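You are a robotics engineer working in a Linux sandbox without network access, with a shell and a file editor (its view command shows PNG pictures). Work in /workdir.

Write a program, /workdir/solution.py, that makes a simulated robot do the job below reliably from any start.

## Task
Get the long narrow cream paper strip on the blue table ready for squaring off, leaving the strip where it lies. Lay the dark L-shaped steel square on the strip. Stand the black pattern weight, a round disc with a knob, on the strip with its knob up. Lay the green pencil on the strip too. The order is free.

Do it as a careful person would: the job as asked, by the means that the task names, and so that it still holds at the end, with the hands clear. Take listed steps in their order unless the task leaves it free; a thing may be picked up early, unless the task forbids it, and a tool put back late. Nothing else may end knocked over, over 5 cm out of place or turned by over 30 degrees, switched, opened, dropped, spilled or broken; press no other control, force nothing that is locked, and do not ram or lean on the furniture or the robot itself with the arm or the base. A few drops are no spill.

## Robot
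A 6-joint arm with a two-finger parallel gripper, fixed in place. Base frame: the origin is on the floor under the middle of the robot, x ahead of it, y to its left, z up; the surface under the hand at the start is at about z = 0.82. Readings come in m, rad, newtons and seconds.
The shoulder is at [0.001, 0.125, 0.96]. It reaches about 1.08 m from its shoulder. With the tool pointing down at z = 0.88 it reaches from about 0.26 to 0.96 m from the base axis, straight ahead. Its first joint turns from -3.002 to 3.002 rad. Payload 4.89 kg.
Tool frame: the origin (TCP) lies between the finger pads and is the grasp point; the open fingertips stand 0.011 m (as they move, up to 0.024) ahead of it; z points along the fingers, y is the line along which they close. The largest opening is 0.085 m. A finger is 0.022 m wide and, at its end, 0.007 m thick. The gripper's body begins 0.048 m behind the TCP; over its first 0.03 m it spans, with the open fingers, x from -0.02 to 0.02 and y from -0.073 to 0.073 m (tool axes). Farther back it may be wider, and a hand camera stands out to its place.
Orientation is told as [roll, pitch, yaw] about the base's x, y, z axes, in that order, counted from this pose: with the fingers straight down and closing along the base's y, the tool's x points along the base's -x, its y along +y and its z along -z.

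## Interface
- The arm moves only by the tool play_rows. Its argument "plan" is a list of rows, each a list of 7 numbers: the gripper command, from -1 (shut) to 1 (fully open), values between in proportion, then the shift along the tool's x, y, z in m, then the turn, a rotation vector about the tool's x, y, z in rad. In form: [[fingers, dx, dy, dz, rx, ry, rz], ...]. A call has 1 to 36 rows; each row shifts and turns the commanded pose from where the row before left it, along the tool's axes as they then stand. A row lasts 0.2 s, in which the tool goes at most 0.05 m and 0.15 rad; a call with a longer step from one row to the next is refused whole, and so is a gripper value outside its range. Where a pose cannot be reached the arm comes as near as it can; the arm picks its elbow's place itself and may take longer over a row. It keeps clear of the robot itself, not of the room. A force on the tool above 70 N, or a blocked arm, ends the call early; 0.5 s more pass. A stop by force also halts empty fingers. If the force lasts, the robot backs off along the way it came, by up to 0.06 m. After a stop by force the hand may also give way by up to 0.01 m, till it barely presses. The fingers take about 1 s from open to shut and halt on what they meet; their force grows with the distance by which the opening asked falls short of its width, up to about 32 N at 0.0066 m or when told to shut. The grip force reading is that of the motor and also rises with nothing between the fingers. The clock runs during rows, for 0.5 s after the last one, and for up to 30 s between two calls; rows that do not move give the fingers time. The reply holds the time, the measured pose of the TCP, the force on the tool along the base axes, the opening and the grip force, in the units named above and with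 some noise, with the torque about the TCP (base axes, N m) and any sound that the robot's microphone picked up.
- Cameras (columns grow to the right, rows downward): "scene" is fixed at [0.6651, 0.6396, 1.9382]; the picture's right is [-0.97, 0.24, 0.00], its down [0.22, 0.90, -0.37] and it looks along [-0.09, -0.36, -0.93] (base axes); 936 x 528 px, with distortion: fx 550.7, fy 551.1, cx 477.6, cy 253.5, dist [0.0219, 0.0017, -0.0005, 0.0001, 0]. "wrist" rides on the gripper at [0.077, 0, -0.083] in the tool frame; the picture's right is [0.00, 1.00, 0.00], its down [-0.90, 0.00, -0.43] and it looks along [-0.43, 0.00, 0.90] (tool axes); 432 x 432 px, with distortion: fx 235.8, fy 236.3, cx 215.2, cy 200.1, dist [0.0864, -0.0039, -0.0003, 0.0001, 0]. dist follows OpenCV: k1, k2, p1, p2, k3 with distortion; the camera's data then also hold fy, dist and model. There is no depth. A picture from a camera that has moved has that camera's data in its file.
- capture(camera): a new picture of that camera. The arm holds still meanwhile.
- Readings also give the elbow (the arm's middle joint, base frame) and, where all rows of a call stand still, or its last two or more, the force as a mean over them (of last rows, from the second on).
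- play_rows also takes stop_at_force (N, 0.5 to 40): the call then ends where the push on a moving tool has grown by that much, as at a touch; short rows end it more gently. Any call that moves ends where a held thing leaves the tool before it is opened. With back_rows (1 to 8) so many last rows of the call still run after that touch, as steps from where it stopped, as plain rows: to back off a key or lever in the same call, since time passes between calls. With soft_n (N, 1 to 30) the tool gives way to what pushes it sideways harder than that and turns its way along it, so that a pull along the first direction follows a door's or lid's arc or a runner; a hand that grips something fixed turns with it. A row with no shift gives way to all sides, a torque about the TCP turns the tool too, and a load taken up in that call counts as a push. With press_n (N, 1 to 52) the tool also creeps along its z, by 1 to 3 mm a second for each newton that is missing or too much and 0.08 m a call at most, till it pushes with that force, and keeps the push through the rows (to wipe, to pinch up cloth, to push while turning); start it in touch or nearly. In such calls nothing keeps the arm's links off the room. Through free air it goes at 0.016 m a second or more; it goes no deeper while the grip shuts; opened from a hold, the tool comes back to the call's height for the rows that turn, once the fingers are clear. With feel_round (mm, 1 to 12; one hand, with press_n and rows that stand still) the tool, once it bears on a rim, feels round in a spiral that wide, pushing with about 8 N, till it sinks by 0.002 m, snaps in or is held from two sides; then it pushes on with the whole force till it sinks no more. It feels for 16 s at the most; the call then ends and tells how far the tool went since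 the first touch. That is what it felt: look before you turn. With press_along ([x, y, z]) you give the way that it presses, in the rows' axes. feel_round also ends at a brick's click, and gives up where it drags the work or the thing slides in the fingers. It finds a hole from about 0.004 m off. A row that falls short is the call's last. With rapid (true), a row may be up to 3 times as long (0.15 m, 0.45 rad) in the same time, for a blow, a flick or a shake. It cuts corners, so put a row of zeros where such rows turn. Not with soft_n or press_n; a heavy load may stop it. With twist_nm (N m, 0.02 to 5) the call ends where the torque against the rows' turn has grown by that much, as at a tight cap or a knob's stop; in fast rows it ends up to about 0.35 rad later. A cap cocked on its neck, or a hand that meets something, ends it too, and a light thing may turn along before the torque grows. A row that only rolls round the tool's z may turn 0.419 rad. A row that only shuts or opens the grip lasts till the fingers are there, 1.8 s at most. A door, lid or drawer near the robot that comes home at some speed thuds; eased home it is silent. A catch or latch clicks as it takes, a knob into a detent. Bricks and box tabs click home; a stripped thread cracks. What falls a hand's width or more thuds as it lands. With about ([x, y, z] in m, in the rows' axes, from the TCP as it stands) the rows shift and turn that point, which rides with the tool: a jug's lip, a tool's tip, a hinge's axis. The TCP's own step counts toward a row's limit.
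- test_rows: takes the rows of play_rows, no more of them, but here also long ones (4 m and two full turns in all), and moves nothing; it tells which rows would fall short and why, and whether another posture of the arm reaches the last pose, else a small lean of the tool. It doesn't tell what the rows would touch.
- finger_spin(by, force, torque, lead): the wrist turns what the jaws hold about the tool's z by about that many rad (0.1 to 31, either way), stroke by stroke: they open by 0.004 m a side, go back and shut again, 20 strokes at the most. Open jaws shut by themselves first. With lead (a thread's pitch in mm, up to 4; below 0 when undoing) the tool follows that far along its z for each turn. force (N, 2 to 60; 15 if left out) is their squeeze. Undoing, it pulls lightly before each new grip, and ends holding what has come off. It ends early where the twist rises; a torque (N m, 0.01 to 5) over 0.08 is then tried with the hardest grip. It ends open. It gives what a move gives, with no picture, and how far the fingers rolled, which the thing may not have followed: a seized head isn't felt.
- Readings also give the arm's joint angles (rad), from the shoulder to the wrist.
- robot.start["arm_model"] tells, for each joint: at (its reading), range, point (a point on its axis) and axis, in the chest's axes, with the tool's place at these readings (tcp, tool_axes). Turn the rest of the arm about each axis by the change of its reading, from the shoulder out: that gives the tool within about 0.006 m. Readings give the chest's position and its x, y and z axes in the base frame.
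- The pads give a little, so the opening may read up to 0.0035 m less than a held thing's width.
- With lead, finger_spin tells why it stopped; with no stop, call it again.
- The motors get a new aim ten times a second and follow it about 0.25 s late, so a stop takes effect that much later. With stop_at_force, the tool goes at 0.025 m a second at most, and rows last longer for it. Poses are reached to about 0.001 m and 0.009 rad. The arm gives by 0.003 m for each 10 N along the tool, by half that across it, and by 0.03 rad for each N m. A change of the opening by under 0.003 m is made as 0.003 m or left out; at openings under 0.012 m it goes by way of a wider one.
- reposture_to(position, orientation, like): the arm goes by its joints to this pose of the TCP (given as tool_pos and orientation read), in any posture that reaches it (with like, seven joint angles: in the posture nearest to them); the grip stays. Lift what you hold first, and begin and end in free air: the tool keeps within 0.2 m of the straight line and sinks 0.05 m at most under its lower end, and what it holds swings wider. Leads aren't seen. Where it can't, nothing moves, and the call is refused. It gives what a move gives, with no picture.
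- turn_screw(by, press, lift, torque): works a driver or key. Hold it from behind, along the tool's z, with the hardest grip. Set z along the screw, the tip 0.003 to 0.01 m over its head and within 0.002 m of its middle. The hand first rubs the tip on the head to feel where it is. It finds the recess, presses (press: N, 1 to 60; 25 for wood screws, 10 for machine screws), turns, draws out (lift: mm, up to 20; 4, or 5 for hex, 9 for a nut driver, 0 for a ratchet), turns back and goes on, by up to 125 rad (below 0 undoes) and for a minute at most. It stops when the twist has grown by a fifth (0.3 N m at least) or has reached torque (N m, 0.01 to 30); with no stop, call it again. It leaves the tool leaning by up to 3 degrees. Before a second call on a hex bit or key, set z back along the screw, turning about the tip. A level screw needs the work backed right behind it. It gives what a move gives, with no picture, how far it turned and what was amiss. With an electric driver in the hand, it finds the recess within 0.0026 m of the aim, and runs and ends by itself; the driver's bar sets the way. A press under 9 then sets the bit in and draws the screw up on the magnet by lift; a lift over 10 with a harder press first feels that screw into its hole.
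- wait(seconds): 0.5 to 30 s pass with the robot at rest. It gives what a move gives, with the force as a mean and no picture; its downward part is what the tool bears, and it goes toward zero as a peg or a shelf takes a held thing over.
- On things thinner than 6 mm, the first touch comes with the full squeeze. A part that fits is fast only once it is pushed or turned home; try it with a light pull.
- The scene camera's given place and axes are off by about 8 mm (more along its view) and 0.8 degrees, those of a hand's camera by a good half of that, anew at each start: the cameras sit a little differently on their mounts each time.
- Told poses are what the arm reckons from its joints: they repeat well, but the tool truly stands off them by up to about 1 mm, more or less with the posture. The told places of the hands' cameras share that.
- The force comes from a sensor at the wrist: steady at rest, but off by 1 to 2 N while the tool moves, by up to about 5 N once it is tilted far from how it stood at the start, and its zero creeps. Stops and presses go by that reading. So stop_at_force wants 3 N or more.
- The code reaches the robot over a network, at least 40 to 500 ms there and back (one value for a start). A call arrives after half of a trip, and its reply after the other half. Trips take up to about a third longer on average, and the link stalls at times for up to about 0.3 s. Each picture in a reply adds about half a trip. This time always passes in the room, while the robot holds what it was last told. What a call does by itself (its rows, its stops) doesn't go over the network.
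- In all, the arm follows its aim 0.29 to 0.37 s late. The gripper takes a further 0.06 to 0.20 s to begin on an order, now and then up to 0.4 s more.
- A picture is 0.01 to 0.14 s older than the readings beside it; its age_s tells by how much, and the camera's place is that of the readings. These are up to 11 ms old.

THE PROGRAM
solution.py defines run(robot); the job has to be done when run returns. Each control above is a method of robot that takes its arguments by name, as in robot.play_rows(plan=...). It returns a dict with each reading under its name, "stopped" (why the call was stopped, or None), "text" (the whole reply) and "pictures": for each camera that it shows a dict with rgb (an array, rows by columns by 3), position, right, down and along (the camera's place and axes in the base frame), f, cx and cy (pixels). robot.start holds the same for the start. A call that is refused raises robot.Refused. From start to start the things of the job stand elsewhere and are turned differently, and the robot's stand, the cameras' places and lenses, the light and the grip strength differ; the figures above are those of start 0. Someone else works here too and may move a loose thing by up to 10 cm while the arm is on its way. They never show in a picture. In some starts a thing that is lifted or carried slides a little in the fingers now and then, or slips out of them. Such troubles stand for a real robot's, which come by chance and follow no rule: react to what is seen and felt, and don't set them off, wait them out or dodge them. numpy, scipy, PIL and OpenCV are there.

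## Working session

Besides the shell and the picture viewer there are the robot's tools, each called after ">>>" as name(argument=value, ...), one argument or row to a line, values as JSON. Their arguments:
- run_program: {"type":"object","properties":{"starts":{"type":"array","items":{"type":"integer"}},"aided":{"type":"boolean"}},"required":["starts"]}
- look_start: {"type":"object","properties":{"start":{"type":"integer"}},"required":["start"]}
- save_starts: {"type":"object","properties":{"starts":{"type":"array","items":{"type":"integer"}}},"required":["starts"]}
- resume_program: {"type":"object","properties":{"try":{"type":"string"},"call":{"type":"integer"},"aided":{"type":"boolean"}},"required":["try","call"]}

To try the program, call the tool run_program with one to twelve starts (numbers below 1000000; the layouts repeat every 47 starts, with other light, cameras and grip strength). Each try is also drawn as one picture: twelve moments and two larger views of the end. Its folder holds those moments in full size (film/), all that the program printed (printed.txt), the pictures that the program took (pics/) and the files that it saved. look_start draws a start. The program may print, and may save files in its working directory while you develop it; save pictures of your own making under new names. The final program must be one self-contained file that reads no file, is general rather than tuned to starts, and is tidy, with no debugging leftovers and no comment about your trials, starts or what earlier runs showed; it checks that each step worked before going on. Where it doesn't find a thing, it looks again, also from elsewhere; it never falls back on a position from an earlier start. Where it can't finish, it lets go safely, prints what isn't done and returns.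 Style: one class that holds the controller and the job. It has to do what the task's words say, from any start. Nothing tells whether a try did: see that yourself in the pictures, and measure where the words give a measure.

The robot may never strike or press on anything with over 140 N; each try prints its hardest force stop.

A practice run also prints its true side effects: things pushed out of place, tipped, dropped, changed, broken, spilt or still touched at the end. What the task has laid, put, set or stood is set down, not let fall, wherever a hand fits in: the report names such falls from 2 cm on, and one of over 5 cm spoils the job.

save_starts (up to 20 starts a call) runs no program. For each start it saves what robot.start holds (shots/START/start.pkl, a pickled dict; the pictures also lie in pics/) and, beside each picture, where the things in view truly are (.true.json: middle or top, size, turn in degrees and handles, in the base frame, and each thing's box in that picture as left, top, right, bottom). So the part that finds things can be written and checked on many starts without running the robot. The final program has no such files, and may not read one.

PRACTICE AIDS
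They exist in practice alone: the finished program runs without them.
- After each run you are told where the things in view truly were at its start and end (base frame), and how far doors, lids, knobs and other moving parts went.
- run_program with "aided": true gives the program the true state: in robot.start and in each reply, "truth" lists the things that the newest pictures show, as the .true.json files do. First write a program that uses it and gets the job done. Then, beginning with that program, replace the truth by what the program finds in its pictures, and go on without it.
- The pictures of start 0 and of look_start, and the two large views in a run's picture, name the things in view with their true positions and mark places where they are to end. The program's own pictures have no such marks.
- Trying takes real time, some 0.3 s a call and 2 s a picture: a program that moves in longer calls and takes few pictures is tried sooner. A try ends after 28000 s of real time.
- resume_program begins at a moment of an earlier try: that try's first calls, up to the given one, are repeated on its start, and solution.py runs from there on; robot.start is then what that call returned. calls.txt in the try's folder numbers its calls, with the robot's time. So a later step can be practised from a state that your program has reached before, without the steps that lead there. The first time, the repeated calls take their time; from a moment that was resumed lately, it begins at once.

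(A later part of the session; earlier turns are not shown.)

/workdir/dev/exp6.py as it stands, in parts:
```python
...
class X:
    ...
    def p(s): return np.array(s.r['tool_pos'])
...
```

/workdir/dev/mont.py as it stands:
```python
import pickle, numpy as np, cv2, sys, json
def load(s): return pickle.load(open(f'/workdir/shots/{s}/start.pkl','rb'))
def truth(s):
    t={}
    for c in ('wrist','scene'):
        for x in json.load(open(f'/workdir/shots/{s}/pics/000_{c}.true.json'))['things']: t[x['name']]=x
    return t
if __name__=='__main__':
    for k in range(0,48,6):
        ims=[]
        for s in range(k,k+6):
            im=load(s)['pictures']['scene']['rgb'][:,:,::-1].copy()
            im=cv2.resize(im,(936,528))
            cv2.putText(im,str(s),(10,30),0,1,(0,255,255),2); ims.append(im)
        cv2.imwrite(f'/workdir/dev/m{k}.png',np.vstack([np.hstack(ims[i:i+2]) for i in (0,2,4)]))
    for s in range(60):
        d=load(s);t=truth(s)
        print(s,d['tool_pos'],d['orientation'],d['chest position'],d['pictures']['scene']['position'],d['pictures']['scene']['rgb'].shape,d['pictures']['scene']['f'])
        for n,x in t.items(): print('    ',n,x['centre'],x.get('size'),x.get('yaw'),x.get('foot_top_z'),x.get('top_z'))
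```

>>> run_program(
  starts=[1,3,5,7,13,15,24,26,41,43,45,46],
  aided=true,
)

```text
start 1: the program ran to its end; ended at 31 s after 20 calls; force stops 0; side effects: none; picture: runs/012_start1/film.png
truly, at the start (base frame, m): steel square middle [0.962, -0.023, 0.821], turned 5.0 degrees; long paper strip middle [0.387, 0.365, 0.821], its own corners [[0.013, 0.64, 0.836], [0.691, 0.004, 0.82], [0.766, 0.079, 0.82], [0.109, 0.685, 0.821]], 100% lying open; black pattern weight middle [0.824, 0.327, 0.847], turned 168.0 degrees; green pencil middle [0.678, 0.476, 0.824], turned -155.0 degrees
truly, at the end (base frame, m): steel square middle [0.962, -0.023, 0.821], turned 5.0 degrees; long paper strip middle [0.387, 0.365, 0.821], its own corners [[0.013, 0.64, 0.836], [0.691, 0.004, 0.82], [0.766, 0.079, 0.82], [0.109, 0.685, 0.821]], 100% lying open; black pattern weight middle [0.824, 0.327, 0.847], turned 168.0 degrees; green pencil middle [0.678, 0.476, 0.824], turned -155.0 degrees; red pattern weight middle [1.167, -0.176, 0.847], turned -45.0 degrees; marker pen middle [1.167, -0.318, 0.829], turned -65.0 degrees; white marking chalk middle [1.288, -0.054, 0.823], turned -20.0 degrees; masking tape middle [1.202, 0.142, 0.832], turned -45.0 degrees; black binder clip arm middle [1.295, 0.09, 0.834], turned to -0.0 degrees (shut 0.0, open 30.0); black binder clip middle [1.298, 0.098, 0.827], turned -25.0 degrees; silver binder clip middle [1.328, 0.03, 0.827], turned 55.0 degrees; silver binder clip arm middle [1.335, 0.025, 0.834], turned to -0.0 degrees (shut 0.0, open 30.0); red pencil middle [1.337, -0.289, 0.824], turned 23.0 degrees
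truly, parts that move: black binder clip arm turns from 0 (shut) to 30 (open) degrees: -0 at the start, -0 to -0 on the way, -0 at the end; silver binder clip arm turns from 0 (shut) to 30 (open) degrees: -0 at the start, -0 to -0 on the way, -0 at the end

start 3: the program ran to its end; ended at 32 s after 20 calls; force stops 0; side effects: none; picture: runs/012_start3/film.png
truly, at the start (base frame, m): steel square middle [1.021, 0.04, 0.821], turned -139.0 degrees; long paper strip middle [0.493, 0.4, 0.821], its own corners [[0.119, 0.675, 0.836], [0.797, 0.039, 0.82], [0.872, 0.115, 0.82], [0.215, 0.72, 0.821]], 100% lying open; black pattern weight middle [0.773, 0.637, 0.847], turned -11.0 degrees; green pencil middle [0.822, 0.51, 0.824], turned 45.0 degrees
truly, at the end (base frame, m): steel square middle [1.021, 0.04, 0.821], turned -139.0 degrees; long paper strip middle [0.493, 0.4, 0.821], its own corners [[0.119, 0.675, 0.836], [0.797, 0.039, 0.82], [0.872, 0.115, 0.82], [0.215, 0.72, 0.821]], 100% lying open; black pattern weight middle [0.773, 0.637, 0.847], turned -11.0 degrees; green pencil middle [0.822, 0.51, 0.824], turned 45.0 degrees; masking tape middle [1.308, 0.177, 0.832], turned -45.0 degrees; red pattern weight middle [1.273, -0.141, 0.847], turned -45.0 degrees; eraser middle [1.379, 0.319, 0.826], turned -45.0 degrees
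truly, parts that move: black binder clip arm turns from 0 (shut) to 30 (open) degrees: -0 at the start, -0 to -0 on the way, -0 at the end

start 5: the program ran to its end; ended at 37 s after 20 calls; force stops 0; side effects: none; picture: runs/012_start5/film.png
truly, at the start (base frame, m): steel square middle [0.834, 0.015, 0.821], turned -132.0 degrees; long paper strip middle [0.422, 0.471, 0.821], its own corners [[0.048, 0.746, 0.836], [0.726, 0.11, 0.82], [0.802, 0.185, 0.82], [0.144, 0.791, 0.821]], 100% lying open; black pattern weight middle [0.608, 0.655, 0.847], turned -35.0 degrees; green pencil middle [0.471, 0.748, 0.824], turned -143.0 degrees
truly, at the end (base frame, m): steel square middle [0.834, 0.015, 0.821], turned -132.0 degrees; long paper strip middle [0.422, 0.471, 0.821], its own corners [[0.048, 0.746, 0.836], [0.726, 0.11, 0.82], [0.802, 0.185, 0.82], [0.144, 0.791, 0.821]], 100% lying open; black pattern weight middle [0.608, 0.655, 0.847], turned -35.0 degrees; green pencil middle [0.471, 0.748, 0.824], turned -143.0 degrees

start 7: the program ran to its end; ended at 34 s after 20 calls; force stops 0; side effects: none; picture: runs/012_start7/film.png
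truly, at the start (base frame, m): steel square middle [0.928, -0.073, 0.821], turned -59.0 degrees; long paper strip middle [0.422, 0.4, 0.821], its own corners [[0.048, 0.675, 0.836], [0.726, 0.039, 0.82], [0.802, 0.114, 0.82], [0.144, 0.72, 0.821]], 100% lying open; black pattern weight middle [0.815, 0.33, 0.847], turned -60.0 degrees; green pencil middle [0.47, 0.52, 0.824], turned -42.0 degrees; pattern sheet middle [0.425, 0.304, 0.82], its own corners [[0.248, 0.449, 0.82], [0.441, 0.077, 0.816], [0.596, 0.155, 0.82], [0.417, 0.535, 0.82]], 100% lying open; pink marking chalk middle [0.495, 0.851, 0.823], turned -45.0 degrees
truly, at the end (base frame, m): steel square middle [0.928, -0.073, 0.821], turned -59.0 degrees; long paper strip middle [0.422, 0.4, 0.821], its own corners [[0.048, 0.675, 0.836], [0.726, 0.039, 0.82], [0.802, 0.114, 0.82], [0.144, 0.72, 0.821]], 100% lying open; black pattern weight middle [0.815, 0.33, 0.847], turned -60.0 degrees; green pencil middle [0.47, 0.52, 0.824], turned -42.0 degrees; red pattern weight middle [1.202, -0.141, 0.847], turned -45.0 degrees; marker pen middle [1.202, -0.283, 0.829], turned -65.0 degrees

start 13: the program ran to its end; ended at 33 s after 20 calls; force stops 0; side effects: none; picture: runs/012_start13/film.png
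truly, at the start (base frame, m): steel square middle [0.797, -0.162, 0.821], turned -175.0 degrees; long paper strip middle [0.422, 0.4, 0.821], its own corners [[0.048, 0.675, 0.836], [0.726, 0.039, 0.82], [0.802, 0.114, 0.82], [0.144, 0.72, 0.821]], 100% lying open; black pattern weight middle [0.786, 0.472, 0.847], turned -58.0 degrees; green pencil middle [0.629, 0.628, 0.824], turned -70.0 degrees; pattern sheet middle [0.425, 0.304, 0.82], its own corners [[0.248, 0.449, 0.82], [0.441, 0.077, 0.816], [0.596, 0.155, 0.82], [0.417, 0.535, 0.82]], 100% lying open
truly, at the end (base frame, m): steel square middle [0.797, -0.162, 0.821], turned -175.0 degrees; long paper strip middle [0.422, 0.4, 0.821], its own corners [[0.048, 0.675, 0.836], [0.726, 0.039, 0.82], [0.802, 0.114, 0.82], [0.144, 0.72, 0.821]], 100% lying open; black pattern weight middle [0.786, 0.472, 0.847], turned -58.0 degrees; green pencil middle [0.629, 0.628, 0.824], turned -70.0 degrees; red pattern weight middle [1.202, -0.141, 0.847], turned -45.0 degrees; marker pen middle [1.202, -0.283, 0.829], turned -65.0 degrees

start 15: the program ran to its end; ended at 37 s after 20 calls; force stops 0; side effects: none; picture: runs/012_start15/film.png
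truly, at the start (base frame, m): steel square middle [0.937, -0.053, 0.821], turned -49.0 degrees; long paper strip middle [0.458, 0.365, 0.821], its own corners [[0.083, 0.64, 0.836], [0.762, 0.004, 0.82], [0.837, 0.079, 0.82], [0.179, 0.685, 0.821]], 100% lying open; black pattern weight middle [0.785, 0.261, 0.847], turned -5.0 degrees; green pencil middle [0.525, 0.705, 0.824], turned -35.0 degrees
truly, at the end (base frame, m): steel square middle [0.937, -0.053, 0.821], turned -49.0 degrees; long paper strip middle [0.458, 0.365, 0.821], its own corners [[0.083, 0.64, 0.836], [0.762, 0.004, 0.82], [0.837, 0.079, 0.82], [0.179, 0.685, 0.821]], 100% lying open; black pattern weight middle [0.785, 0.261, 0.847], turned -5.0 degrees; green pencil middle [0.525, 0.705, 0.824], turned -35.0 degrees; red pattern weight middle [1.238, -0.176, 0.847], turned -45.0 degrees

start 24: the program ran to its end; ended at 36 s after 20 calls; force stops 0; side effects: none; picture: runs/012_start24/film.png
truly, at the start (base frame, m): steel square middle [0.923, -0.063, 0.821], turned -66.0 degrees; long paper strip middle [0.458, 0.436, 0.821], its own corners [[0.083, 0.711, 0.836], [0.762, 0.075, 0.82], [0.837, 0.15, 0.82], [0.179, 0.755, 0.821]], 100% lying open; black pattern weight middle [0.767, 0.389, 0.847], turned -52.0 degrees; green pencil middle [0.887, 0.543, 0.824], turned -66.0 degrees; pattern sheet middle [0.461, 0.34, 0.82], its own corners [[0.283, 0.485, 0.82], [0.476, 0.112, 0.816], [0.631, 0.191, 0.82], [0.452, 0.571, 0.82]], 100% lying open
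truly, at the end (base frame, m): steel square middle [0.923, -0.063, 0.821], turned -66.0 degrees; long paper strip middle [0.458, 0.436, 0.821], its own corners [[0.083, 0.711, 0.836], [0.762, 0.075, 0.82], [0.837, 0.15, 0.82], [0.179, 0.755, 0.821]], 100% lying open; black pattern weight middle [0.767, 0.389, 0.847], turned -52.0 degrees; green pencil middle [0.887, 0.543, 0.824], turned -66.0 degrees; red pattern weight middle [1.237, -0.106, 0.847], turned -45.0 degrees

start 26: the program ran to its end; ended at 29 s after 20 calls; force stops 0; side effects: none; picture: runs/012_start26/film.png
truly, at the start (base frame, m): steel square middle [0.979, 0.258, 0.821], turned -34.0 degrees; long paper strip middle [0.458, 0.436, 0.821], its own corners [[0.084, 0.711, 0.836], [0.762, 0.074, 0.82], [0.837, 0.15, 0.82], [0.18, 0.755, 0.821]], 100% lying open; black pattern weight middle [0.709, 0.585, 0.847], turned -112.0 degrees; green pencil middle [0.597, 0.733, 0.824], turned -115.0 degrees; pattern sheet middle [0.461, 0.34, 0.82], its own corners [[0.283, 0.485, 0.82], [0.477, 0.112, 0.816], [0.632, 0.191, 0.82], [0.452, 0.571, 0.82]], 100% lying open
truly, at the end (base frame, m): steel square middle [0.979, 0.258, 0.821], turned -34.0 degrees; long paper strip middle [0.458, 0.436, 0.821], its own corners [[0.084, 0.711, 0.836], [0.762, 0.074, 0.82], [0.837, 0.15, 0.82], [0.18, 0.755, 0.821]], 100% lying open; black pattern weight middle [0.709, 0.585, 0.847], turned -112.0 degrees; green pencil middle [0.597, 0.733, 0.824], turned -115.0 degrees; masking tape middle [1.273, 0.212, 0.832], turned -45.0 degrees; steel rule middle [0.915, 0.619, 0.821], turned -43.0 degrees

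start 41: the program ran to its end; ended at 27 s after 20 calls; force stops 0; side effects: none; picture: runs/012_start41/film.png
truly, at the start (base frame, m): steel square middle [0.924, 0.024, 0.821], turned -117.0 degrees; long paper strip middle [0.458, 0.436, 0.821], its own corners [[0.084, 0.711, 0.836], [0.762, 0.074, 0.82], [0.837, 0.15, 0.82], [0.18, 0.755, 0.821]], 100% lying open; black pattern weight middle [0.753, 0.486, 0.847], turned -76.0 degrees; green pencil middle [0.69, 0.416, 0.824], turned 145.0 degrees; pattern sheet middle [0.461, 0.34, 0.82], its own corners [[0.283, 0.485, 0.82], [0.477, 0.112, 0.816], [0.632, 0.191, 0.82], [0.452, 0.571, 0.82]], 100% lying open
truly, at the end (base frame, m): steel square middle [0.924, 0.024, 0.821], turned -117.0 degrees; long paper strip middle [0.458, 0.436, 0.821], its own corners [[0.084, 0.711, 0.836], [0.762, 0.074, 0.82], [0.837, 0.15, 0.82], [0.18, 0.755, 0.821]], 100% lying open; black pattern weight middle [0.753, 0.486, 0.847], turned -76.0 degrees; green pencil middle [0.69, 0.416, 0.824], turned 145.0 degrees; red pattern weight middle [1.237, -0.106, 0.847], turned -45.0 degrees; masking tape middle [1.273, 0.212, 0.832], turned -45.0 degrees

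start 43: the program ran to its end; ended at 38 s after 20 calls; force stops 0; side effects: none; picture: runs/012_start43/film.png
truly, at the start (base frame, m): steel square middle [0.731, -0.169, 0.821], turned -136.0 degrees; long paper strip middle [0.387, 0.365, 0.821], its own corners [[0.013, 0.64, 0.836], [0.691, 0.004, 0.82], [0.766, 0.079, 0.82], [0.109, 0.685, 0.821]], 100% lying open; black pattern weight middle [0.746, 0.282, 0.847], turned -12.0 degrees; green pencil middle [0.449, 0.512, 0.824], turned 107.0 degrees
truly, at the end (base frame, m): steel square middle [0.731, -0.169, 0.821], turned -136.0 degrees; long paper strip middle [0.387, 0.365, 0.821], its own corners [[0.013, 0.64, 0.836], [0.691, 0.004, 0.82], [0.766, 0.079, 0.82], [0.109, 0.685, 0.821]], 100% lying open; black pattern weight middle [0.746, 0.282, 0.847], turned -12.0 degrees; green pencil middle [0.449, 0.512, 0.824], turned 107.0 degrees

start 45: the program ran to its end; ended at 31 s after 20 calls; force stops 0; side effects: none; picture: runs/012_start45/film.png
truly, at the start (base frame, m): steel square middle [0.771, -0.256, 0.821], turned 171.0 degrees; long paper strip middle [0.422, 0.33, 0.821], its own corners [[0.048, 0.605, 0.836], [0.726, -0.031, 0.82], [0.802, 0.044, 0.82], [0.144, 0.649, 0.821]], 100% lying open; black pattern weight middle [0.58, 0.433, 0.847], turned -99.0 degrees; green pencil middle [0.832, 0.406, 0.824], turned 128.0 degrees; pattern sheet middle [0.425, 0.234, 0.82], its own corners [[0.247, 0.379, 0.82], [0.441, 0.006, 0.816], [0.596, 0.085, 0.82], [0.417, 0.465, 0.82]], 100% lying open
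truly, at the end (base frame, m): steel square middle [0.771, -0.256, 0.821], turned 171.0 degrees; long paper strip middle [0.422, 0.33, 0.821], its own corners [[0.048, 0.605, 0.836], [0.726, -0.031, 0.82], [0.802, 0.044, 0.82], [0.144, 0.649, 0.821]], 100% lying open; black pattern weight middle [0.58, 0.433, 0.847], turned -99.0 degrees; green pencil middle [0.832, 0.406, 0.824], turned 128.0 degrees; red pattern weight middle [1.202, -0.212, 0.847], turned -45.0 degrees; marker pen middle [1.202, -0.353, 0.829], turned -65.0 degrees

start 46: the program ran to its end; ended at 34 s after 20 calls; force stops 0; side effects: none; picture: runs/012_start46/film.png
truly, at the start (base frame, m): steel square middle [0.86, -0.3, 0.821], turned -156.0 degrees; long paper strip middle [0.387, 0.365, 0.821], its own corners [[0.013, 0.64, 0.836], [0.691, 0.004, 0.82], [0.766, 0.079, 0.82], [0.109, 0.685, 0.821]], 100% lying open; black pattern weight middle [0.742, 0.34, 0.847], turned 117.0 degrees; green pencil middle [0.64, 0.572, 0.824], turned 115.0 degrees
truly, at the end (base frame, m): steel square middle [0.86, -0.3, 0.821], turned -156.0 degrees; long paper strip middle [0.387, 0.365, 0.821], its own corners [[0.013, 0.64, 0.836], [0.691, 0.004, 0.82], [0.766, 0.079, 0.82], [0.109, 0.685, 0.821]], 100% lying open; black pattern weight middle [0.742, 0.34, 0.847], turned 117.0 degrees; green pencil middle [0.64, 0.572, 0.824], turned 115.0 degrees; red pattern weight middle [1.167, -0.176, 0.847], turned -45.0 degrees; marker pen middle [1.167, -0.318, 0.829], turned -65.0 degrees
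```

```bash
cd /workdir; cat > /tmp/b.py <<'E'
import pickle,cv2,numpy as np
rows=[]
for s in (1,7,13,26,45,46):
    ims=[]
    for k in (0,2,5,7,8,9):
        r=pickle.load(open(f'runs/012_start{s}/cap{k:02d}.pkl','rb')); im=r['pictures']['wrist']['rgb'][:,:,::-1]
        ims.append(cv2.resize(im,(330,330),interpolation=cv2.INTER_AREA)[:290])
    rows.append(np.hstack(ims))
cv2.imwrite('dev/z.png',np.vstack(rows))
print(r['pictures']['wrist']['rgb'].shape)
E
python3 /tmp/b.py
```

```text
(432, 432, 3)
```

View /workdir/dev/z.png

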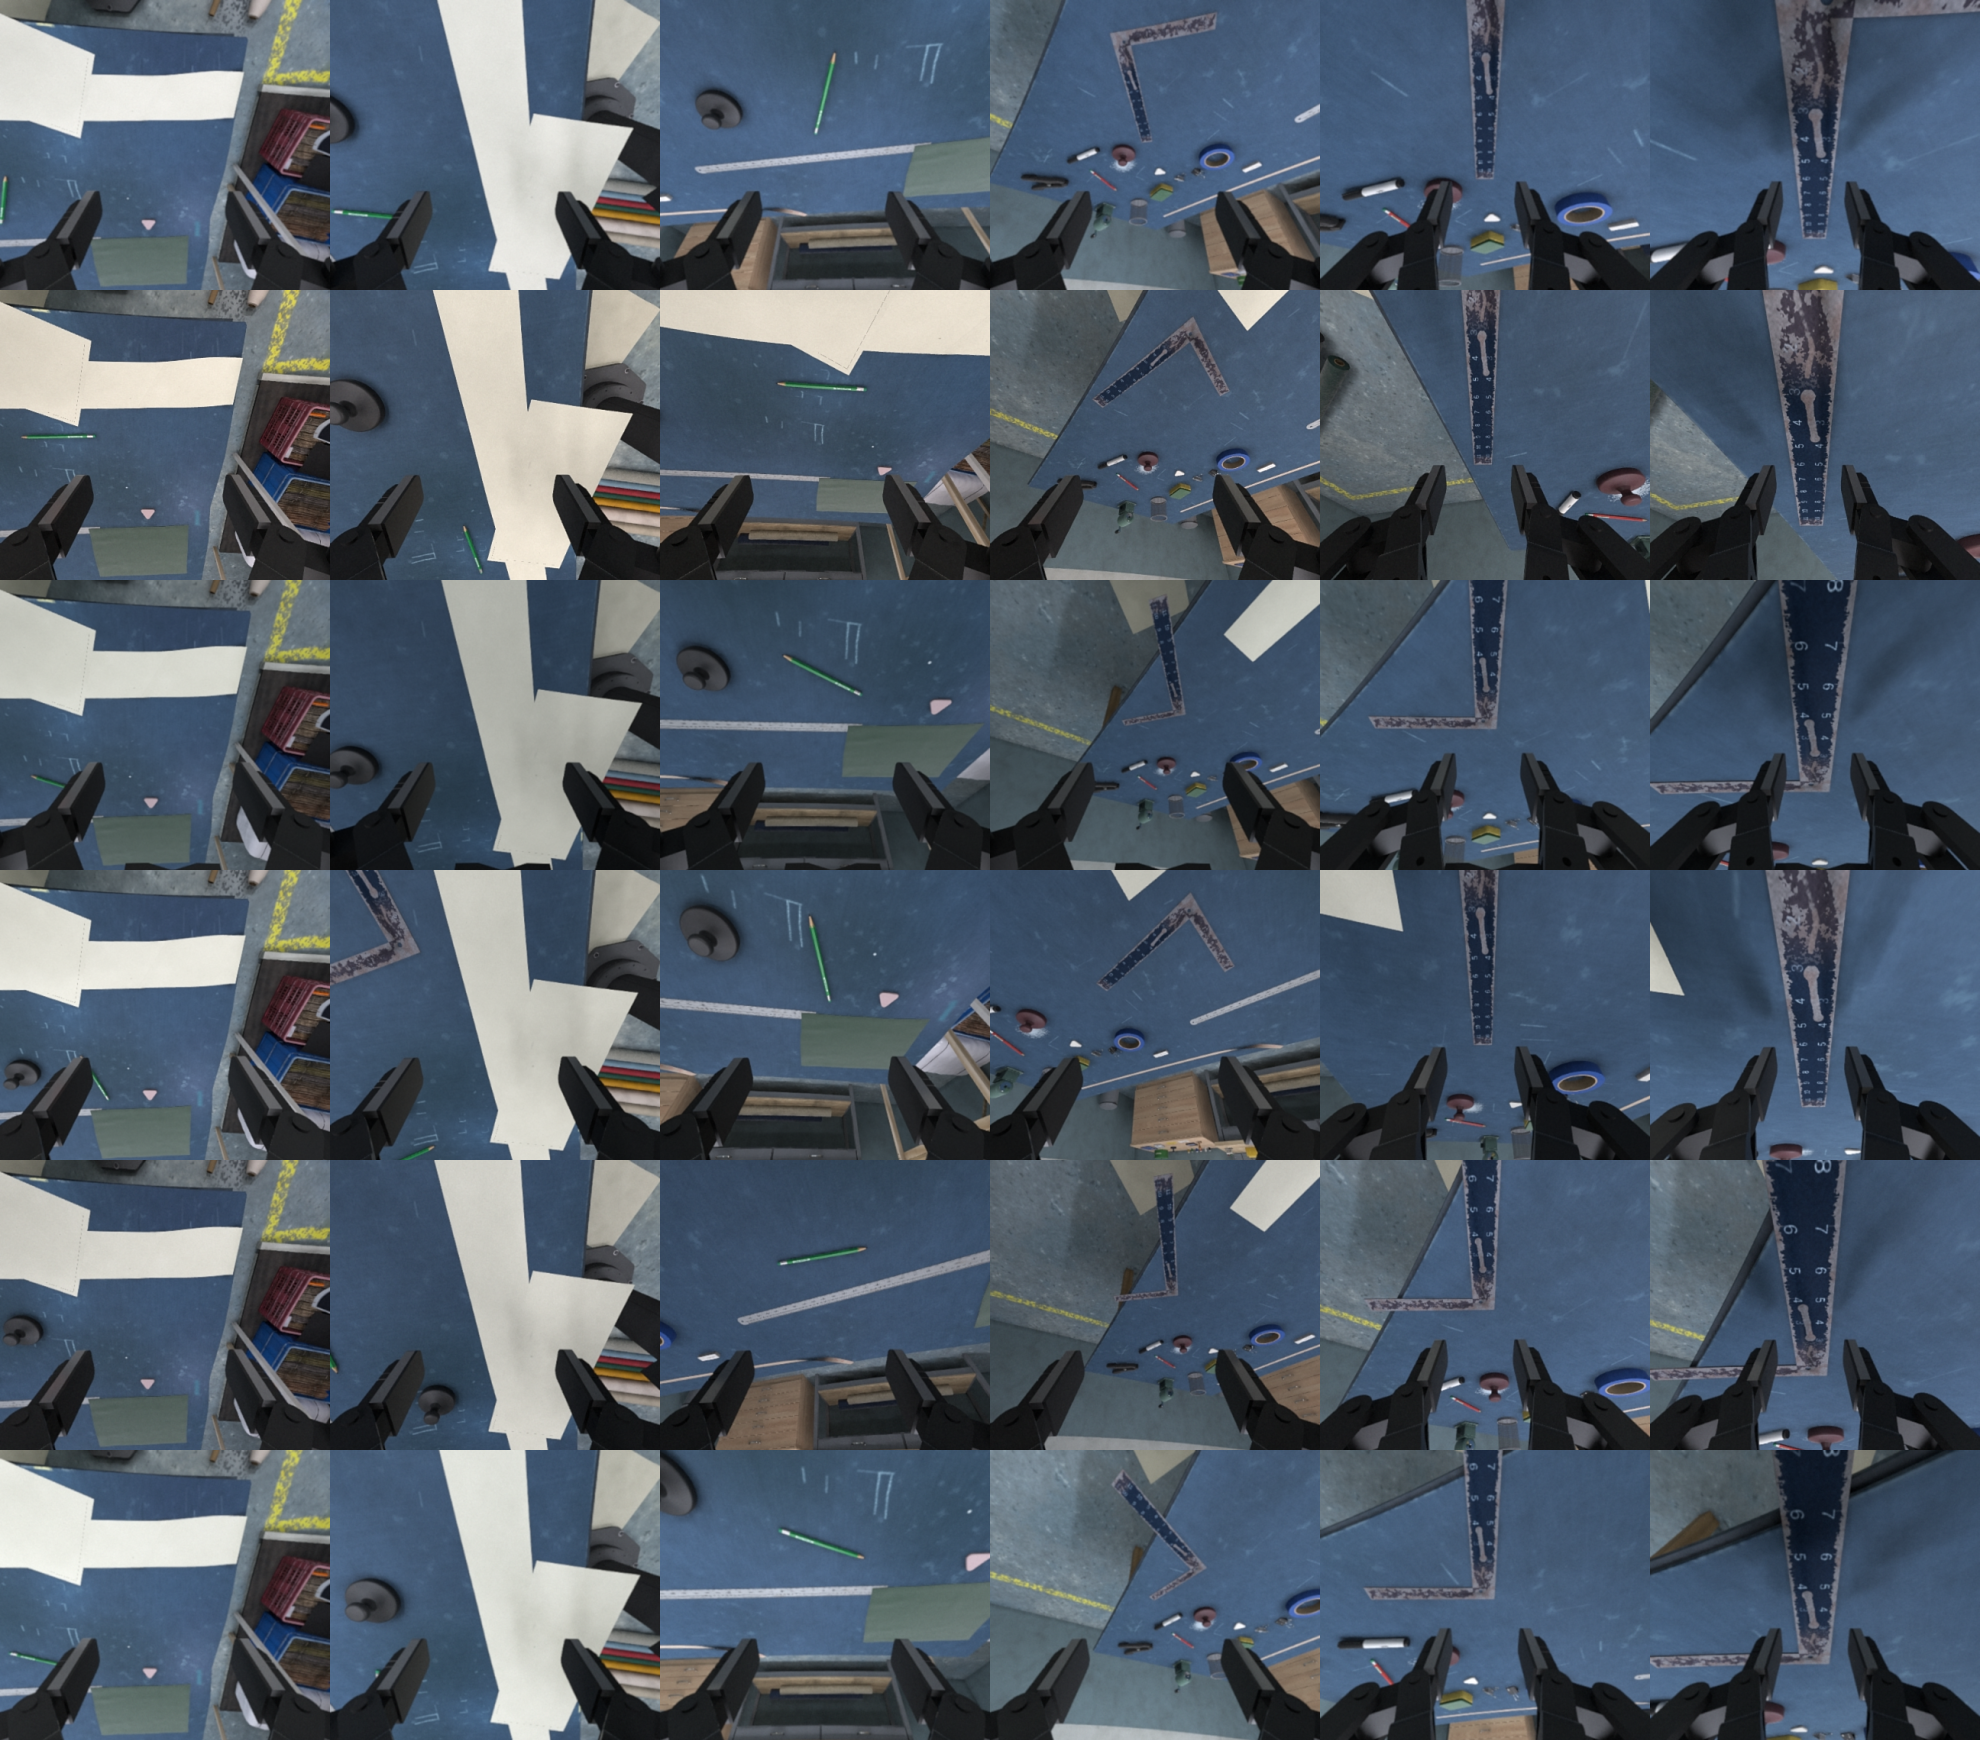

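```bash
cd /workdir; cat > /tmp/c.py <<'E'
import sys,glob,pickle; sys.path.insert(0,'/workdir/dev')
from mont import *
from scipy.ndimage import gaussian_filter1d as gf
def modes(rgb):
    L=np.log(cv2.GaussianBlur(rgb,(0,0),1.5).astype('f4')+8); b=L[...,2]-L[...,0]
    h,e=np.histogram(b,np.arange(-0.2,1.0,0.01)); h=gf(h.astype(float),2)/b.size; c=e[:-1]
    pk=[(round(c[i],2),round(h[i],3)) for i in range(1,len(h)-1) if h[i]>h[i-1] and h[i]>h[i+1] and h[i]>0.004 and c[i]>0.15]
    return pk
for cam in ('scene','wrist'):
    o=[modes(load(s)['pictures'][cam]['rgb']) for s in range(60)]
    print(cam,' '.join('/'.join('%.2f:%d'%(a,b*1000) for a,b in p) for p in o))
E
python3 /tmp/c.py
```

```text
scene 0.19:23/0.53:63 0.49:80 0.18:20/0.51:72 0.18:46/0.51:46 0.18:40/0.51:53 0.23:41/0.56:44 0.16:54/0.48:43 0.22:25/0.55:63 0.17:16/0.49:63 0.15:13/0.26:21/0.59:77 0.24:63/0.56:31 0.16:13/0.28:9/0.59:81 0.17:58/0.50:42 0.41:58 0.46:81 0.23:15/0.54:59 0.17:49/0.50:44 0.21:22/0.54:69 0.24:15/0.56:59 0.19:59/0.52:38 0.16:34/0.49:58 0.19:58/0.52:39 0.19:49/0.52:39 0.20:28/0.54:72 0.21:27/0.53:60 0.22:53/0.54:43 0.15:11/0.47:79 0.15:18/0.25:47/0.57:42 0.19:16/0.51:71 0.17:60/0.48:34 0.16:57/0.48:39 0.23:54/0.55:41 0.17:56/0.50:44 0.19:61/0.51:33 0.19:5/0.50:89 0.16:17/0.48:78 0.24:18/0.56:68 0.20:19/0.52:79 0.24:39/0.57:55 0.19:45/0.52:47 0.18:64/0.50:30 0.22:24/0.55:72 0.18:35/0.50:47 0.21:22/0.54:59 0.19:44/0.53:50 0.23:43/0.56:53 0.16:39/0.49:45 0.45:36 0.17:26/0.49:68 0.22:23/0.55:77 0.18:57/0.51:40 0.19:57/0.51:39 0.19:24/0.52:63 0.18:52/0.50:42 0.19:22/0.51:72 0.47:54 0.20:24/0.52:61 0.24:31/0.56:54 0.43:41 0.17:47/0.51:45
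wrist 0.45:29 0.21:38/0.51:32 0.49:43 0.46:33 0.55:32 0.21:41/0.53:34 0.20:8/0.50:39 0.43:43 0.17:23/0.50:23 0.21:17/0.51:44 0.52:27 0.22:16/0.52:41 0.46:34 0.18:21/0.50:25 0.46:42 0.24:47/0.55:19 0.21:19/0.52:31 0.20:11/0.49:45 0.16:20/0.47:34 0.20:14/0.52:37 0.20:18/0.50:33 0.52:45 0.17:32/0.48:39 0.21:18/0.51:28 0.21:32/0.51:25 0.42:50 0.18:16/0.49:38 0.51:43 0.46:40 0.46:37 0.52:49 0.22:19/0.52:36 0.54:51 0.20:13/0.52:47 0.27:17/0.57:36 0.24:12/0.55:49 0.22:35/0.53:37 0.39:35 0.39:31 0.21:16/0.56:36 0.47:26 0.19:22/0.52:32 0.47:37 0.22:50/0.55:41 0.19:6/0.51:54 0.18:26/0.49:41 0.19:41/0.51:35 0.43:26 0.22:13/0.52:43 0.19:24/0.50:23 0.39:31 0.15:15/0.18:15/0.49:32 0.17:21/0.49:24 0.21:53/0.53:25 0.21:21/0.50:43 0.20:23/0.51:38 0.17:16/0.51:30 0.57:39 0.19:23/0.52:26 0.23:11/0.57:32
```

```bash
cd /workdir; cat > dev/vision.py <<'E'
"""Lays the steel square, the black pattern weight and the green pencil on the paper strip."""
from itertools import product
from types import SimpleNamespace

import cv2
import numpy as np
from scipy import ndimage
from scipy.optimize import least_squares
from scipy.spatial.transform import Rotation

TABLE_Z = 0.82


# ------------------------------------------------------------------ plane geometry
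# A place on the table is (x, y, angle).

def unit(angle):
    return np.stack([np.cos(angle), np.sin(angle)], -1)


def wrap(angle, period=2 * np.pi):
    return (angle + period / 2) % period - period / 2


def turned(points, angle):
    x, y = points[..., 0], points[..., 1]
    return np.stack([x * np.cos(angle) - y * np.sin(angle), x * np.sin(angle) + y * np.cos(angle)], -1)


def to_world(place, points):
    return turned(np.asarray(points, float), place[2]) + place[:2]


def to_local(place, points):
    return turned(np.asarray(points, float) - place[:2], -place[2])


def at_height(points, z):
    return np.concatenate([points, np.broadcast_to(z, points.shape[:-1])[..., None]], -1)


# ------------------------------------------------------------------ the things

def make_shape(name, corners, sides, height, period, spacing, **more):
    """Outline points with outward normals; `sides` groups the polygon's edges for scoring."""
    corners = np.array(corners, float)
    points, normals, groups = [], [], []
    for a, b, side in zip(corners, np.roll(corners, -1, 0), sides):
        length = np.linalg.norm(b - a)
        count = max(1, round(length / spacing))
        points += [a + (b - a) * (i + 0.5) / count for i in range(count)]
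        normals += [turned((b - a) / length, -np.pi / 2)] * count
        groups += [side] * count
    return SimpleNamespace(name=name, points=np.array(points), normals=np.array(normals),
                           groups=np.array(groups), height=height, period=period,
                           radius=np.linalg.norm(corners, axis=1).max(), **more)


def rectangle(length, width):
    return np.array([(-1, -1), (1, -1), (1, 1), (-1, 1)]) * (length / 2, width / 2)


# The square's origin is on its long arm, abreast of its centre of mass: there it hangs level.
SQUARE_CORNER = np.array([-0.114, -0.0175])
SQUARE_OUTLINE = SQUARE_CORNER + [(0, 0), (0.305, 0), (0.305, 0.035), (0.025, 0.035), (0.025, 0.203), (0, 0.203)]

SQUARE = make_shape("square", SQUARE_OUTLINE, (0, 0, 1, 2, 3, 3), 0.0018, 2 * np.pi, 0.008)
WEIGHT = make_shape("weight", 0.04 * unit(np.arange(32) * np.pi / 16), np.arange(32) // 8, 0.017, 0, 0.008)
PENCIL = make_shape("pencil", rectangle(0.138, 0.008), (0, 0, 1, 1), 0.006, np.pi, 0.003)
STRIP = make_shape("strip", rectangle(0.92, 0.1), (0, 0, 1, 1), 0.0, np.pi, 0.02)


# ------------------------------------------------------------------ pictures

def ramp(value, low, high):
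    return np.clip((value - low) / (high - low), 0, 1)


def likeness_maps(rgb):
    """How much each pixel looks like each thing (0 to 1), judged against the table's own colour."""
    log = np.log(cv2.GaussianBlur(rgb.astype("f4"), (0, 0), 0.7) + 8)
    blue = log[..., 2] - log[..., 0]
    counts, edges = np.histogram(blue, np.arange(0.3, 0.75, 0.01))
    mode = edges[np.argmax(ndimage.gaussian_filter1d(counts * (edges[:-1] - 0.28), 2))]
    cloth = np.abs(blue - mode) < 0.08
    colour = log - np.median(log[cloth] if cloth.any() else log.reshape(-1, 3), axis=0)
    light = colour.mean(-1)
    warm = colour[..., 0] - colour[..., 2]
    green = colour[..., 1] - (colour[..., 0] + colour[..., 2]) / 2
    paper = ramp(light, 0.3, 0.7) * ramp(warm, 0.1, 0.25)
    return {
        "strip": paper,
        "table": ramp(-np.abs(warm), -0.25, -0.15) * ramp(-np.abs(green), -0.25, -0.15) * ramp(light, -0.7, -0.5),
        "weight": ramp(warm, 0.1, 0.35) * ramp(-warm, -0.75, -0.6) * ramp(-np.abs(green), -0.25, -0.12)
        * ramp(-light, -0.55, -0.15),
        "pencil": ramp(green, 0.08, 0.45),
        "square": np.maximum(ramp(warm, 0.08, 0.35), ramp(-light, 0.15, 0.45)) * (1 - paper)
        * ramp(-green, -0.3, -0.15),
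    }


def make_view(picture):
    return SimpleNamespace(
        position=np.array(picture["position"], float),
        axes=np.column_stack([picture[k] for k in ("right", "down", "along")]).astype(float),
        matrix=np.array([[picture["f"], 0, picture["cx"]],
                         [0, picture.get("fy", picture["f"]), picture["cy"]], [0, 0, 1.0]]),
        dist=np.array(picture.get("dist", np.zeros(5)), float),
        maps=likeness_maps(picture["rgb"]),
        clear=np.ones(picture["rgb"].shape[:2], "f4"))


def remounted(view, error):
    """The view with its camera shifted and turned by `error` (six numbers, camera axes)."""
    return SimpleNamespace(**{**vars(view), "position": view.position + view.axes @ error[:3],
                              "axes": view.axes @ Rotation.from_rotvec(error[3:]).as_matrix()})


def project(view, points):
    local = (points - view.position) @ view.axes
    depth = np.maximum(local[..., 2], 1e-3)
    x, y = np.clip(local[..., 0] / depth, -2, 2), np.clip(local[..., 1] / depth, -2, 2)
    k1, k2, p1, p2, k3 = view.dist
    r2 = x * x + y * y
    gain = 1 + r2 * (k1 + r2 * (k2 + r2 * k3))
    gain = np.where(r2 > 3, np.maximum(gain, 1), gain)
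    bent = np.stack([x * gain + 2 * p1 * x * y + p2 * (r2 + 2 * x * x),
                     y * gain + p1 * (r2 + 2 * y * y) + 2 * p2 * x * y], -1)
    return bent * np.diag(view.matrix)[:2] + view.matrix[:2, 2]


def rays(view, pixels):
    flat = cv2.undistortPoints(pixels.reshape(-1, 1, 2).astype(float), view.matrix, view.dist)
    return at_height(flat[:, 0], 1.0)


def on_table(view, camera_rays):
    directions = camera_rays @ view.axes.T
    return view.position + directions * (TABLE_Z - view.position[2]) / directions[:, 2:]


def sample(image, pixels):
    return ndimage.map_coordinates(image, [pixels[..., 1], pixels[..., 0]], order=1)


def top_view(views, name, place, half, step, z=TABLE_Z):
    """A likeness map redrawn from above round `place`, indexed [x, y]; NaN where no view sees."""
    axes = [np.arange(-round(h / step), round(h / step) + 1) * step for h in half]
    grid = at_height(to_world(place, np.stack(np.meshgrid(*axes, indexing="ij"), -1)), z)
    total = seen = 0
    for view in views:
        pixels = project(view, grid)
        clear = sample(view.clear, pixels) > 0.99
        total, seen = total + sample(view.maps[name], pixels) * clear, seen + clear
    return np.where(seen > 0, total / np.maximum(seen, 1), np.nan).astype("f4"), axes


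def search(views, shape, centre, half):
    """The place within `half` of `centre` where the shape's outline stands out best, and its score."""
    step, inset = (0.008, 0.02) if shape is STRIP else (0.003, 0.0 if shape is PENCIL else 0.005)
    outset = max(inset, 0.007)
    margin = int((shape.radius + outset) / step) + 2
    image, (xs, ys) = top_view(views, shape.name, np.array([*centre, 0]), np.add(half, margin * step), step,
                               TABLE_Z + shape.height / 2)
    inside, outside = np.nan_to_num(image, nan=0.0), np.nan_to_num(image, nan=0.3)
    rows, columns = len(xs) - 2 * margin, len(ys) - 2 * margin
    inner = shape.points - shape.normals * (inset or 0.004)
    outer = shape.points + shape.normals * outset

    def mean_at(source, points):
        total = np.zeros((rows, columns), "f4")
        for i, j in np.round(points / step).astype(int) + margin:
            total += source[i:i + rows, j:j + columns]
        return total / len(points)

    best = (None, -np.inf)
    for angle in np.arange(0, shape.period or 0.01, 2.5 * step / shape.radius):
        sides = np.array([mean_at(inside, turned(inner[shape.groups == g][::2], angle))
                          - mean_at(outside, turned(outer[shape.groups == g][::2], angle))
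                          for g in np.unique(shape.groups)])
        score = (sides.mean(0) + sides.min(0)) / 2
        i, j = np.unravel_index(score.argmax(), score.shape)
        if score[i, j] > best[1]:
            best = np.array([centre[0] + xs[i + margin], centre[1] + ys[j + margin], angle]), score[i, j]
    return best


def outline_contrast(view, shape, places, offset, lift):
    """For each place and outline point: the step in likeness across it, and whether it is in sight."""
    points = turned(shape.points, places[:, 2:]) + places[:, None, :2]
    normals = turned(shape.normals, places[:, 2:])
    far_side = np.sum((points - view.position[:2]) * normals, -1) > 0
    z = TABLE_Z + lift + shape.height * far_side
    inner, outer = (project(view, at_height(points + normals * d, z)) for d in (-offset, offset))
    seen = np.minimum(sample(view.clear, inner), sample(view.clear, outer)) > 0.99
    return (sample(view.maps[shape.name], inner) - sample(view.maps[shape.name], outer)) * seen, seen


def refine(view, shape, place, lift=0.0):
    """Snaps the outline onto the picture from up to about 15 mm off: place, contrast, share in sight."""
    pixel = np.linalg.norm(view.position - [*place[:2], TABLE_Z + lift]) / view.matrix[0, 0]
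    steps = np.arange(-3, 4)
    grid = np.array(list(product(steps, steps, steps / shape.radius if shape.period else [0])))
    for step in (0.004, 0.002, 0.001, 0.0004):
        places = place + grid * step
        contrast, seen = outline_contrast(view, shape, places, max(step, 1.5 * pixel), lift)
        score = (contrast * seen.all(0)).sum(1) - 0.002 * np.abs(grid[:, :2]).sum(1)
        place = places[score.argmax()]
    contrast, seen = outline_contrast(view, shape, place[None], max(0.002, 2 * pixel), lift)
    return place, contrast.sum() / max(seen.sum(), 1), seen.mean()


def paper_outline(view):
    """The signed distance from the paper's rim in pixels, and rays to where that rim meets the table."""
    paper = view.maps["strip"] > 0.5
    paper = ndimage.binary_opening(ndimage.binary_closing(paper, iterations=2), iterations=5)
    distance = np.where(paper, ndimage.distance_transform_edt(paper) - 0.5, 0.5 - ndimage.distance_transform_edt(~paper))
    distance = ndimage.gaussian_filter(distance, 1.5)
    rim = np.argwhere(np.abs(distance) < 0.4)[:, ::-1].astype(float)
    inward = np.stack([sample(g, rim) for g in np.gradient(distance)[::-1]], -1)
    rim -= inward * sample(distance, rim)[:, None]
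    good = (np.linalg.norm(inward, axis=1) > 0.9) & (sample(view.maps["table"], rim - 5 * inward) > 0.8)
    good &= sample(ndimage.minimum_filter(view.clear, 17, mode="constant"), rim) > 0.99
    return distance, rays(view, rim[good]) if good.any() else np.zeros((0, 3))


def mount_error(views):
    """How the hand camera sits off its told place: the error that makes the paper's rim agree in all views."""
    outlines = [paper_outline(view) for view in views]
    spread = np.repeat([0.004, 0.008], 3)

    def mapped(error, a, b, keep=slice(None)):
        return project(remounted(views[b], error), on_table(remounted(views[a], error), outlines[a][1][keep]))

    error = np.zeros(6)
    for tolerance in (6.0, 1.5, 0.5):
        pairs = []
        for a, b in product(range(len(views)), repeat=2):
            pixels = mapped(error, a, b)
            keep = sample(ndimage.minimum_filter(views[b].clear, 31, mode="constant"), pixels) > 0.99
            keep &= np.abs(sample(outlines[b][0], pixels)) < 5 * tolerance
            if a != b and keep.any():
                pairs.append((a, b, keep))

        def residuals(scaled):
            misses = [sample(outlines[b][0], mapped(scaled * spread, a, b, keep)) for a, b, keep in pairs]
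            return np.concatenate([*misses, *[scaled * tolerance] * 20])

        error = spread * least_squares(residuals, error / spread, loss="soft_l1", f_scale=tolerance, max_nfev=15).x
    return error


def hide_fingers(view, position, axes, gap):
    """Marks the pixels that the gripper covers as not clear."""
    tip = fingertip(gap)
    pad = list(product((-0.014, 0.014), (gap / 2 - 0.003, gap / 2 + 0.016), (tip + 0.003, tip - 0.04)))
    link = list(product((-0.022, 0.022), (gap / 2 - 0.002, 0.08), (tip - 0.036, -0.055)))
    body = list(product((-0.03, 0.032), (-0.08, 0.08), (-0.046, -0.06)))
    for box, side in product((pad, link, body), (1, -1)):
        pixels = project(view, position + (np.array(box) * (1, side, 1)) @ axes.T)
        cv2.fillConvexPoly(view.clear, cv2.convexHull(pixels.astype("i4")), 0)
    view.clear = ndimage.minimum_filter(view.clear, 9)


def fingertip(gap):
    """How far the fingertips stand ahead of the TCP at this opening."""
    return np.interp(gap, (0.015, 0.035, 0.05, 0.06, 0.085), (0.024, 0.023, 0.0207, 0.0187, 0.0108))
E
cat > dev/t_scene.py <<'E'
import sys,time; sys.path.insert(0,'/workdir/dev')
from vision import *
from mont import load,truth
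def tplace(t,shape):
    x=t[{'square':'steel square','weight':'black pattern weight','pencil':'green pencil','strip':'long paper strip'}[shape.name]]
    a=np.radians(x.get('yaw',0)); c=np.array(x['centre'][:2])
    if shape.name=='square': c=c+turned(-SQUARE_CORNER-[0.1525,0.1015],a)
    if shape.name=='strip': a=np.radians(137)
    return np.array([*c,a])
if __name__=='__main__':
  res={}
  for s in range(int(sys.argv[1]),int(sys.argv[2])):
    v=make_view(load(s)['pictures']['scene']); t=truth(s); o=''
    for sh in (SQUARE,WEIGHT,PENCIL,STRIP):
        t0=time.time(); p,sc=search([v],sh,(0.6,0.3),(0.6,0.7)); tp=tplace(t,sh)
        e=np.linalg.norm(p[:2]-tp[:2]); ea=np.degrees(wrap(p[2]-tp[2],sh.period)) if sh.period else 0
        res.setdefault(sh.name,[]).append((e,abs(ea),sc,time.time()-t0))
        if e>(0.04 if sh is not STRIP else 0.08) or abs(ea)>8: print(s,sh.name,p.round(2),tp.round(2),round(float(sc),2))
  for k,r in res.items(): r=np.array(r); print(k,'med',np.median(r,0).round(3),'min score',np.sort(r[:,2])[:4].round(2))
E
(python3 dev/t_scene.py 0 30 > /tmp/o1 2>&1 &  python3 dev/t_scene.py 30 60 > /tmp/o2 2>&1; wait); cat /tmp/o1 /tmp/o2
```

```text
square med [0.011 0.783 0.815 1.075] min score [0.6  0.64 0.65 0.65]
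weight med [0.012 0.    0.996 0.024] min score [0.94 0.95 0.97 0.97]
pencil med [0.014 1.913 0.816 0.146] min score [0.36 0.59 0.66 0.7 ]
strip med [0.015 0.791 0.655 0.07 ] min score [0.52 0.53 0.56 0.61]
square med [0.014 0.943 0.774 1.088] min score [0.53 0.54 0.55 0.59]
weight med [0.015 0.    0.987 0.025] min score [0.94 0.94 0.96 0.96]
pencil med [0.016 1.696 0.777 0.144] min score [0.58 0.63 0.64 0.65]
strip med [0.018 0.791 0.651 0.071] min score [0.5  0.52 0.54 0.54]
```

```bash
cd /workdir; cat > dev/t_false.py <<'E'
from t_scene import *
res={}
for s in range(0,60,2):
    t=truth(s)
    for sh in (SQUARE,WEIGHT,PENCIL,STRIP):
        v=make_view(load(s)['pictures']['scene']); tp=tplace(t,sh)
        px=project(v,at_height(to_world(tp,sh.points+sh.normals*0.03),0.82)); cv2.fillConvexPoly(v.clear,cv2.convexHull(px.astype('i4')),0)
        p,sc=search([v],sh,(0.6,0.3),(0.6,0.7)); res.setdefault(sh.name,[]).append((round(float(sc),2),s,*p[:2].round(2).tolist()))
for k,r in res.items(): print(k,sorted(r)[::-1][:5])
E
cat > dev/t_wrist.py <<'E'
from t_scene import *
import pickle,glob
R0=np.diag([-1.,1,-1])
def wv(r,err=np.zeros(6)):
    v=remounted(make_view(r['pictures']['wrist']),err); q=r['reading']
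    hide_fingers(v,np.array(q['tool_pos']),Rotation.from_euler('xyz',q['orientation']).as_matrix()@R0,q['finger_gap']); return v
if __name__=='__main__':
  for d in sorted(glob.glob('/workdir/runs/012_*')):
    C=[pickle.load(open(f,'rb')) for f in sorted(glob.glob(d+'/cap*.pkl'))]
    t0=time.time(); err=mount_error([wv(c) for c in C[:5]]); o='%s %s %.1fs'%(d[-7:],(err*1000).round(1),time.time()-t0)
    for c in C[5:]:
        sh={'green pencil':PENCIL,'black pattern weight':WEIGHT,'steel square':SQUARE}[c['tag']]; v=wv(c,err); tp=tplace(c['all'],sh)
        if c is C[8] or c is C[9]: p,sc=tp+[0.006,-0.006,0.03],0
        else: p,sc=search([v],sh,tp[:2]+0.02,(0.15,0.15))
        p,ct,seen=refine(v,sh,p); e=to_local(tp,p[:2])*1000
        o+='\n    %s sc %.2f ct %.2f seen %.2f e %.1f %.1f %.1f'%(sh.name,sc,ct,seen,*e,np.degrees(wrap(p[2]-tp[2],sh.period)) if sh.period else 0) if len(sys.argv)>1 else ' |%s %.2f %.2f %.1f,%.1f'%(sh.name[0],ct,seen,*e)
    print(o)
E
cd dev; (python3 t_false.py > /tmp/o1 2>&1 &  python3 t_wrist.py > /tmp/o2 2>&1; wait); cat /tmp/o1 /tmp/o2
```

```text
square [(0.29, 36, 0.02, 0.58), (0.28, 42, 0.06, 0.51), (0.28, 4, 0.02, 0.48), (0.27, 46, 0.69, 0.67), (0.27, 32, 0.74, 0.73)]
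weight [(0.77, 30, 1.18, 0.15), (0.71, 16, 1.2, 0.22), (0.67, 44, 1.18, 0.16), (0.51, 34, 0.09, 0.5), (0.49, 46, 1.16, -0.17)]
pencil [(0.46, 54, 0.04, 0.45), (0.46, 52, 0.0, 0.61), (0.46, 34, 0.01, 0.46), (0.46, 26, 0.04, 0.56), (0.45, 14, 0.01, 0.45)]
strip [(0.46, 24, 0.09, -0.09), (0.42, 6, 0.16, -0.06), (0.29, 38, 0.54, 0.04), (0.29, 20, 0.64, 0.02), (0.27, 56, 0.22, 0.4)]
_start1 [-1.  -4.5 -5.6 -0.6  9.  -3.7] 0.6s |p 0.69 1.00 -0.5,0.3 |w 0.71 1.00 1.4,1.3 |s 0.81 1.00 0.5,-0.7 |s 0.73 0.57 0.6,-0.1 |s 0.68 0.65 1.2,0.3
start13 [-2.2  2.5 -1.   2.1 -2.1  4.4] 0.6s |p 0.78 1.00 -0.1,0.4 |w 0.80 1.00 0.2,0.3 |s 0.64 1.00 -1.7,-0.9 |s 0.86 0.74 -0.9,0.7 |s 0.71 0.43 0.3,0.6
start15 [ 2.5  1.2 -6.  -5.2  1.2 -5. ] 0.4s |p 0.75 1.00 1.1,-0.5 |w 0.74 1.00 -2.3,-0.8 |s 0.82 1.00 -1.0,-1.2 |s 0.74 0.56 0.0,0.0 |s 0.65 0.59 25.5,0.1
start24 [ 3.8 -2.5 -9.6 -1.8  5.2 -2.9] 0.5s |p 0.84 1.00 -0.4,-0.9 |w 0.78 1.00 -0.5,-1.6 |s 0.73 1.00 -0.6,-0.4 |s 0.51 0.56 -7.3,0.4 |s 0.53 0.66 1.4,0.7
start26 [ 2.6  1.4  3.8 -1.  -0.9 11.7] 0.6s |p 0.70 1.00 -1.4,1.6 |w 0.80 1.00 1.1,1.1 |s 0.84 1.00 0.7,0.0 |s 0.75 0.56 2.8,0.2 |s 0.73 0.58 2.8,-0.5
_start3 [ 2.2 -1.1  4.8 -1.2 10.1 -0.6] 0.4s |p 0.69 1.00 0.7,0.7 |w 0.78 1.00 -1.8,-1.4 |s 0.82 1.00 0.8,-1.2 |s 0.81 0.73 0.6,0.0 |s 0.65 0.44 0.3,-0.3
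start41 [-4.8 -2.1  6.2 -2.7  0.3 -5.4] 0.7s |p 0.75 1.00 1.1,2.0 |w 0.86 1.00 1.1,-1.3 |s 0.81 1.00 1.7,-2.0 |s 0.81 0.73 1.7,-0.3 |s 0.58 0.43 -0.0,0.0
start43 [ 0.5 -1.7  7.7 -6.2  9.9 -7.6] 0.5s |p 0.82 1.00 1.3,0.2 |w 0.79 1.00 -2.0,-0.4 |s 0.60 1.00 -0.5,-1.4 |s 0.77 0.73 0.0,-0.8 |s 0.65 0.44 -0.4,-1.0
start45 [ 2.2 -1.5  0.9 -3.3  8.5  3. ] 0.5s |p 0.81 1.00 0.9,1.1 |w 0.87 1.00 0.6,-1.3 |s 0.52 1.00 0.6,-1.5 |s 0.74 0.74 0.6,0.1 |s 0.72 0.43 0.3,-0.4
start46 [-1.2 -0.4  0.7 -3.4  4.8  1.1] 0.5s |p 0.80 1.00 0.0,-0.4 |w 0.80 1.00 -0.4,0.6 |s 0.59 1.00 -1.7,-1.4 |s 0.81 0.73 0.2,0.4 |s 0.48 0.48 -21.4,0.1
_start5 [ 1.3 -2.8  3.8 -2.2  6.   4.7] 0.4s |p 0.79 1.00 0.4,0.5 |w 0.85 1.00 0.2,-0.3 |s 0.72 1.00 -1.3,-0.9 |s 0.82 0.75 -0.7,0.7 |s 0.60 0.43 -0.4,0.4
_start7 [ 4.   0.9 -0.1 -4.3  5.5  1.4] 0.5s |p 0.77 1.00 0.6,-0.0 |w 0.83 1.00 0.7,-1.6 |s 0.88 1.00 1.5,-1.4 |s 0.75 0.56 0.9,-0.1 |s 0.74 0.59 2.1,0.4
```

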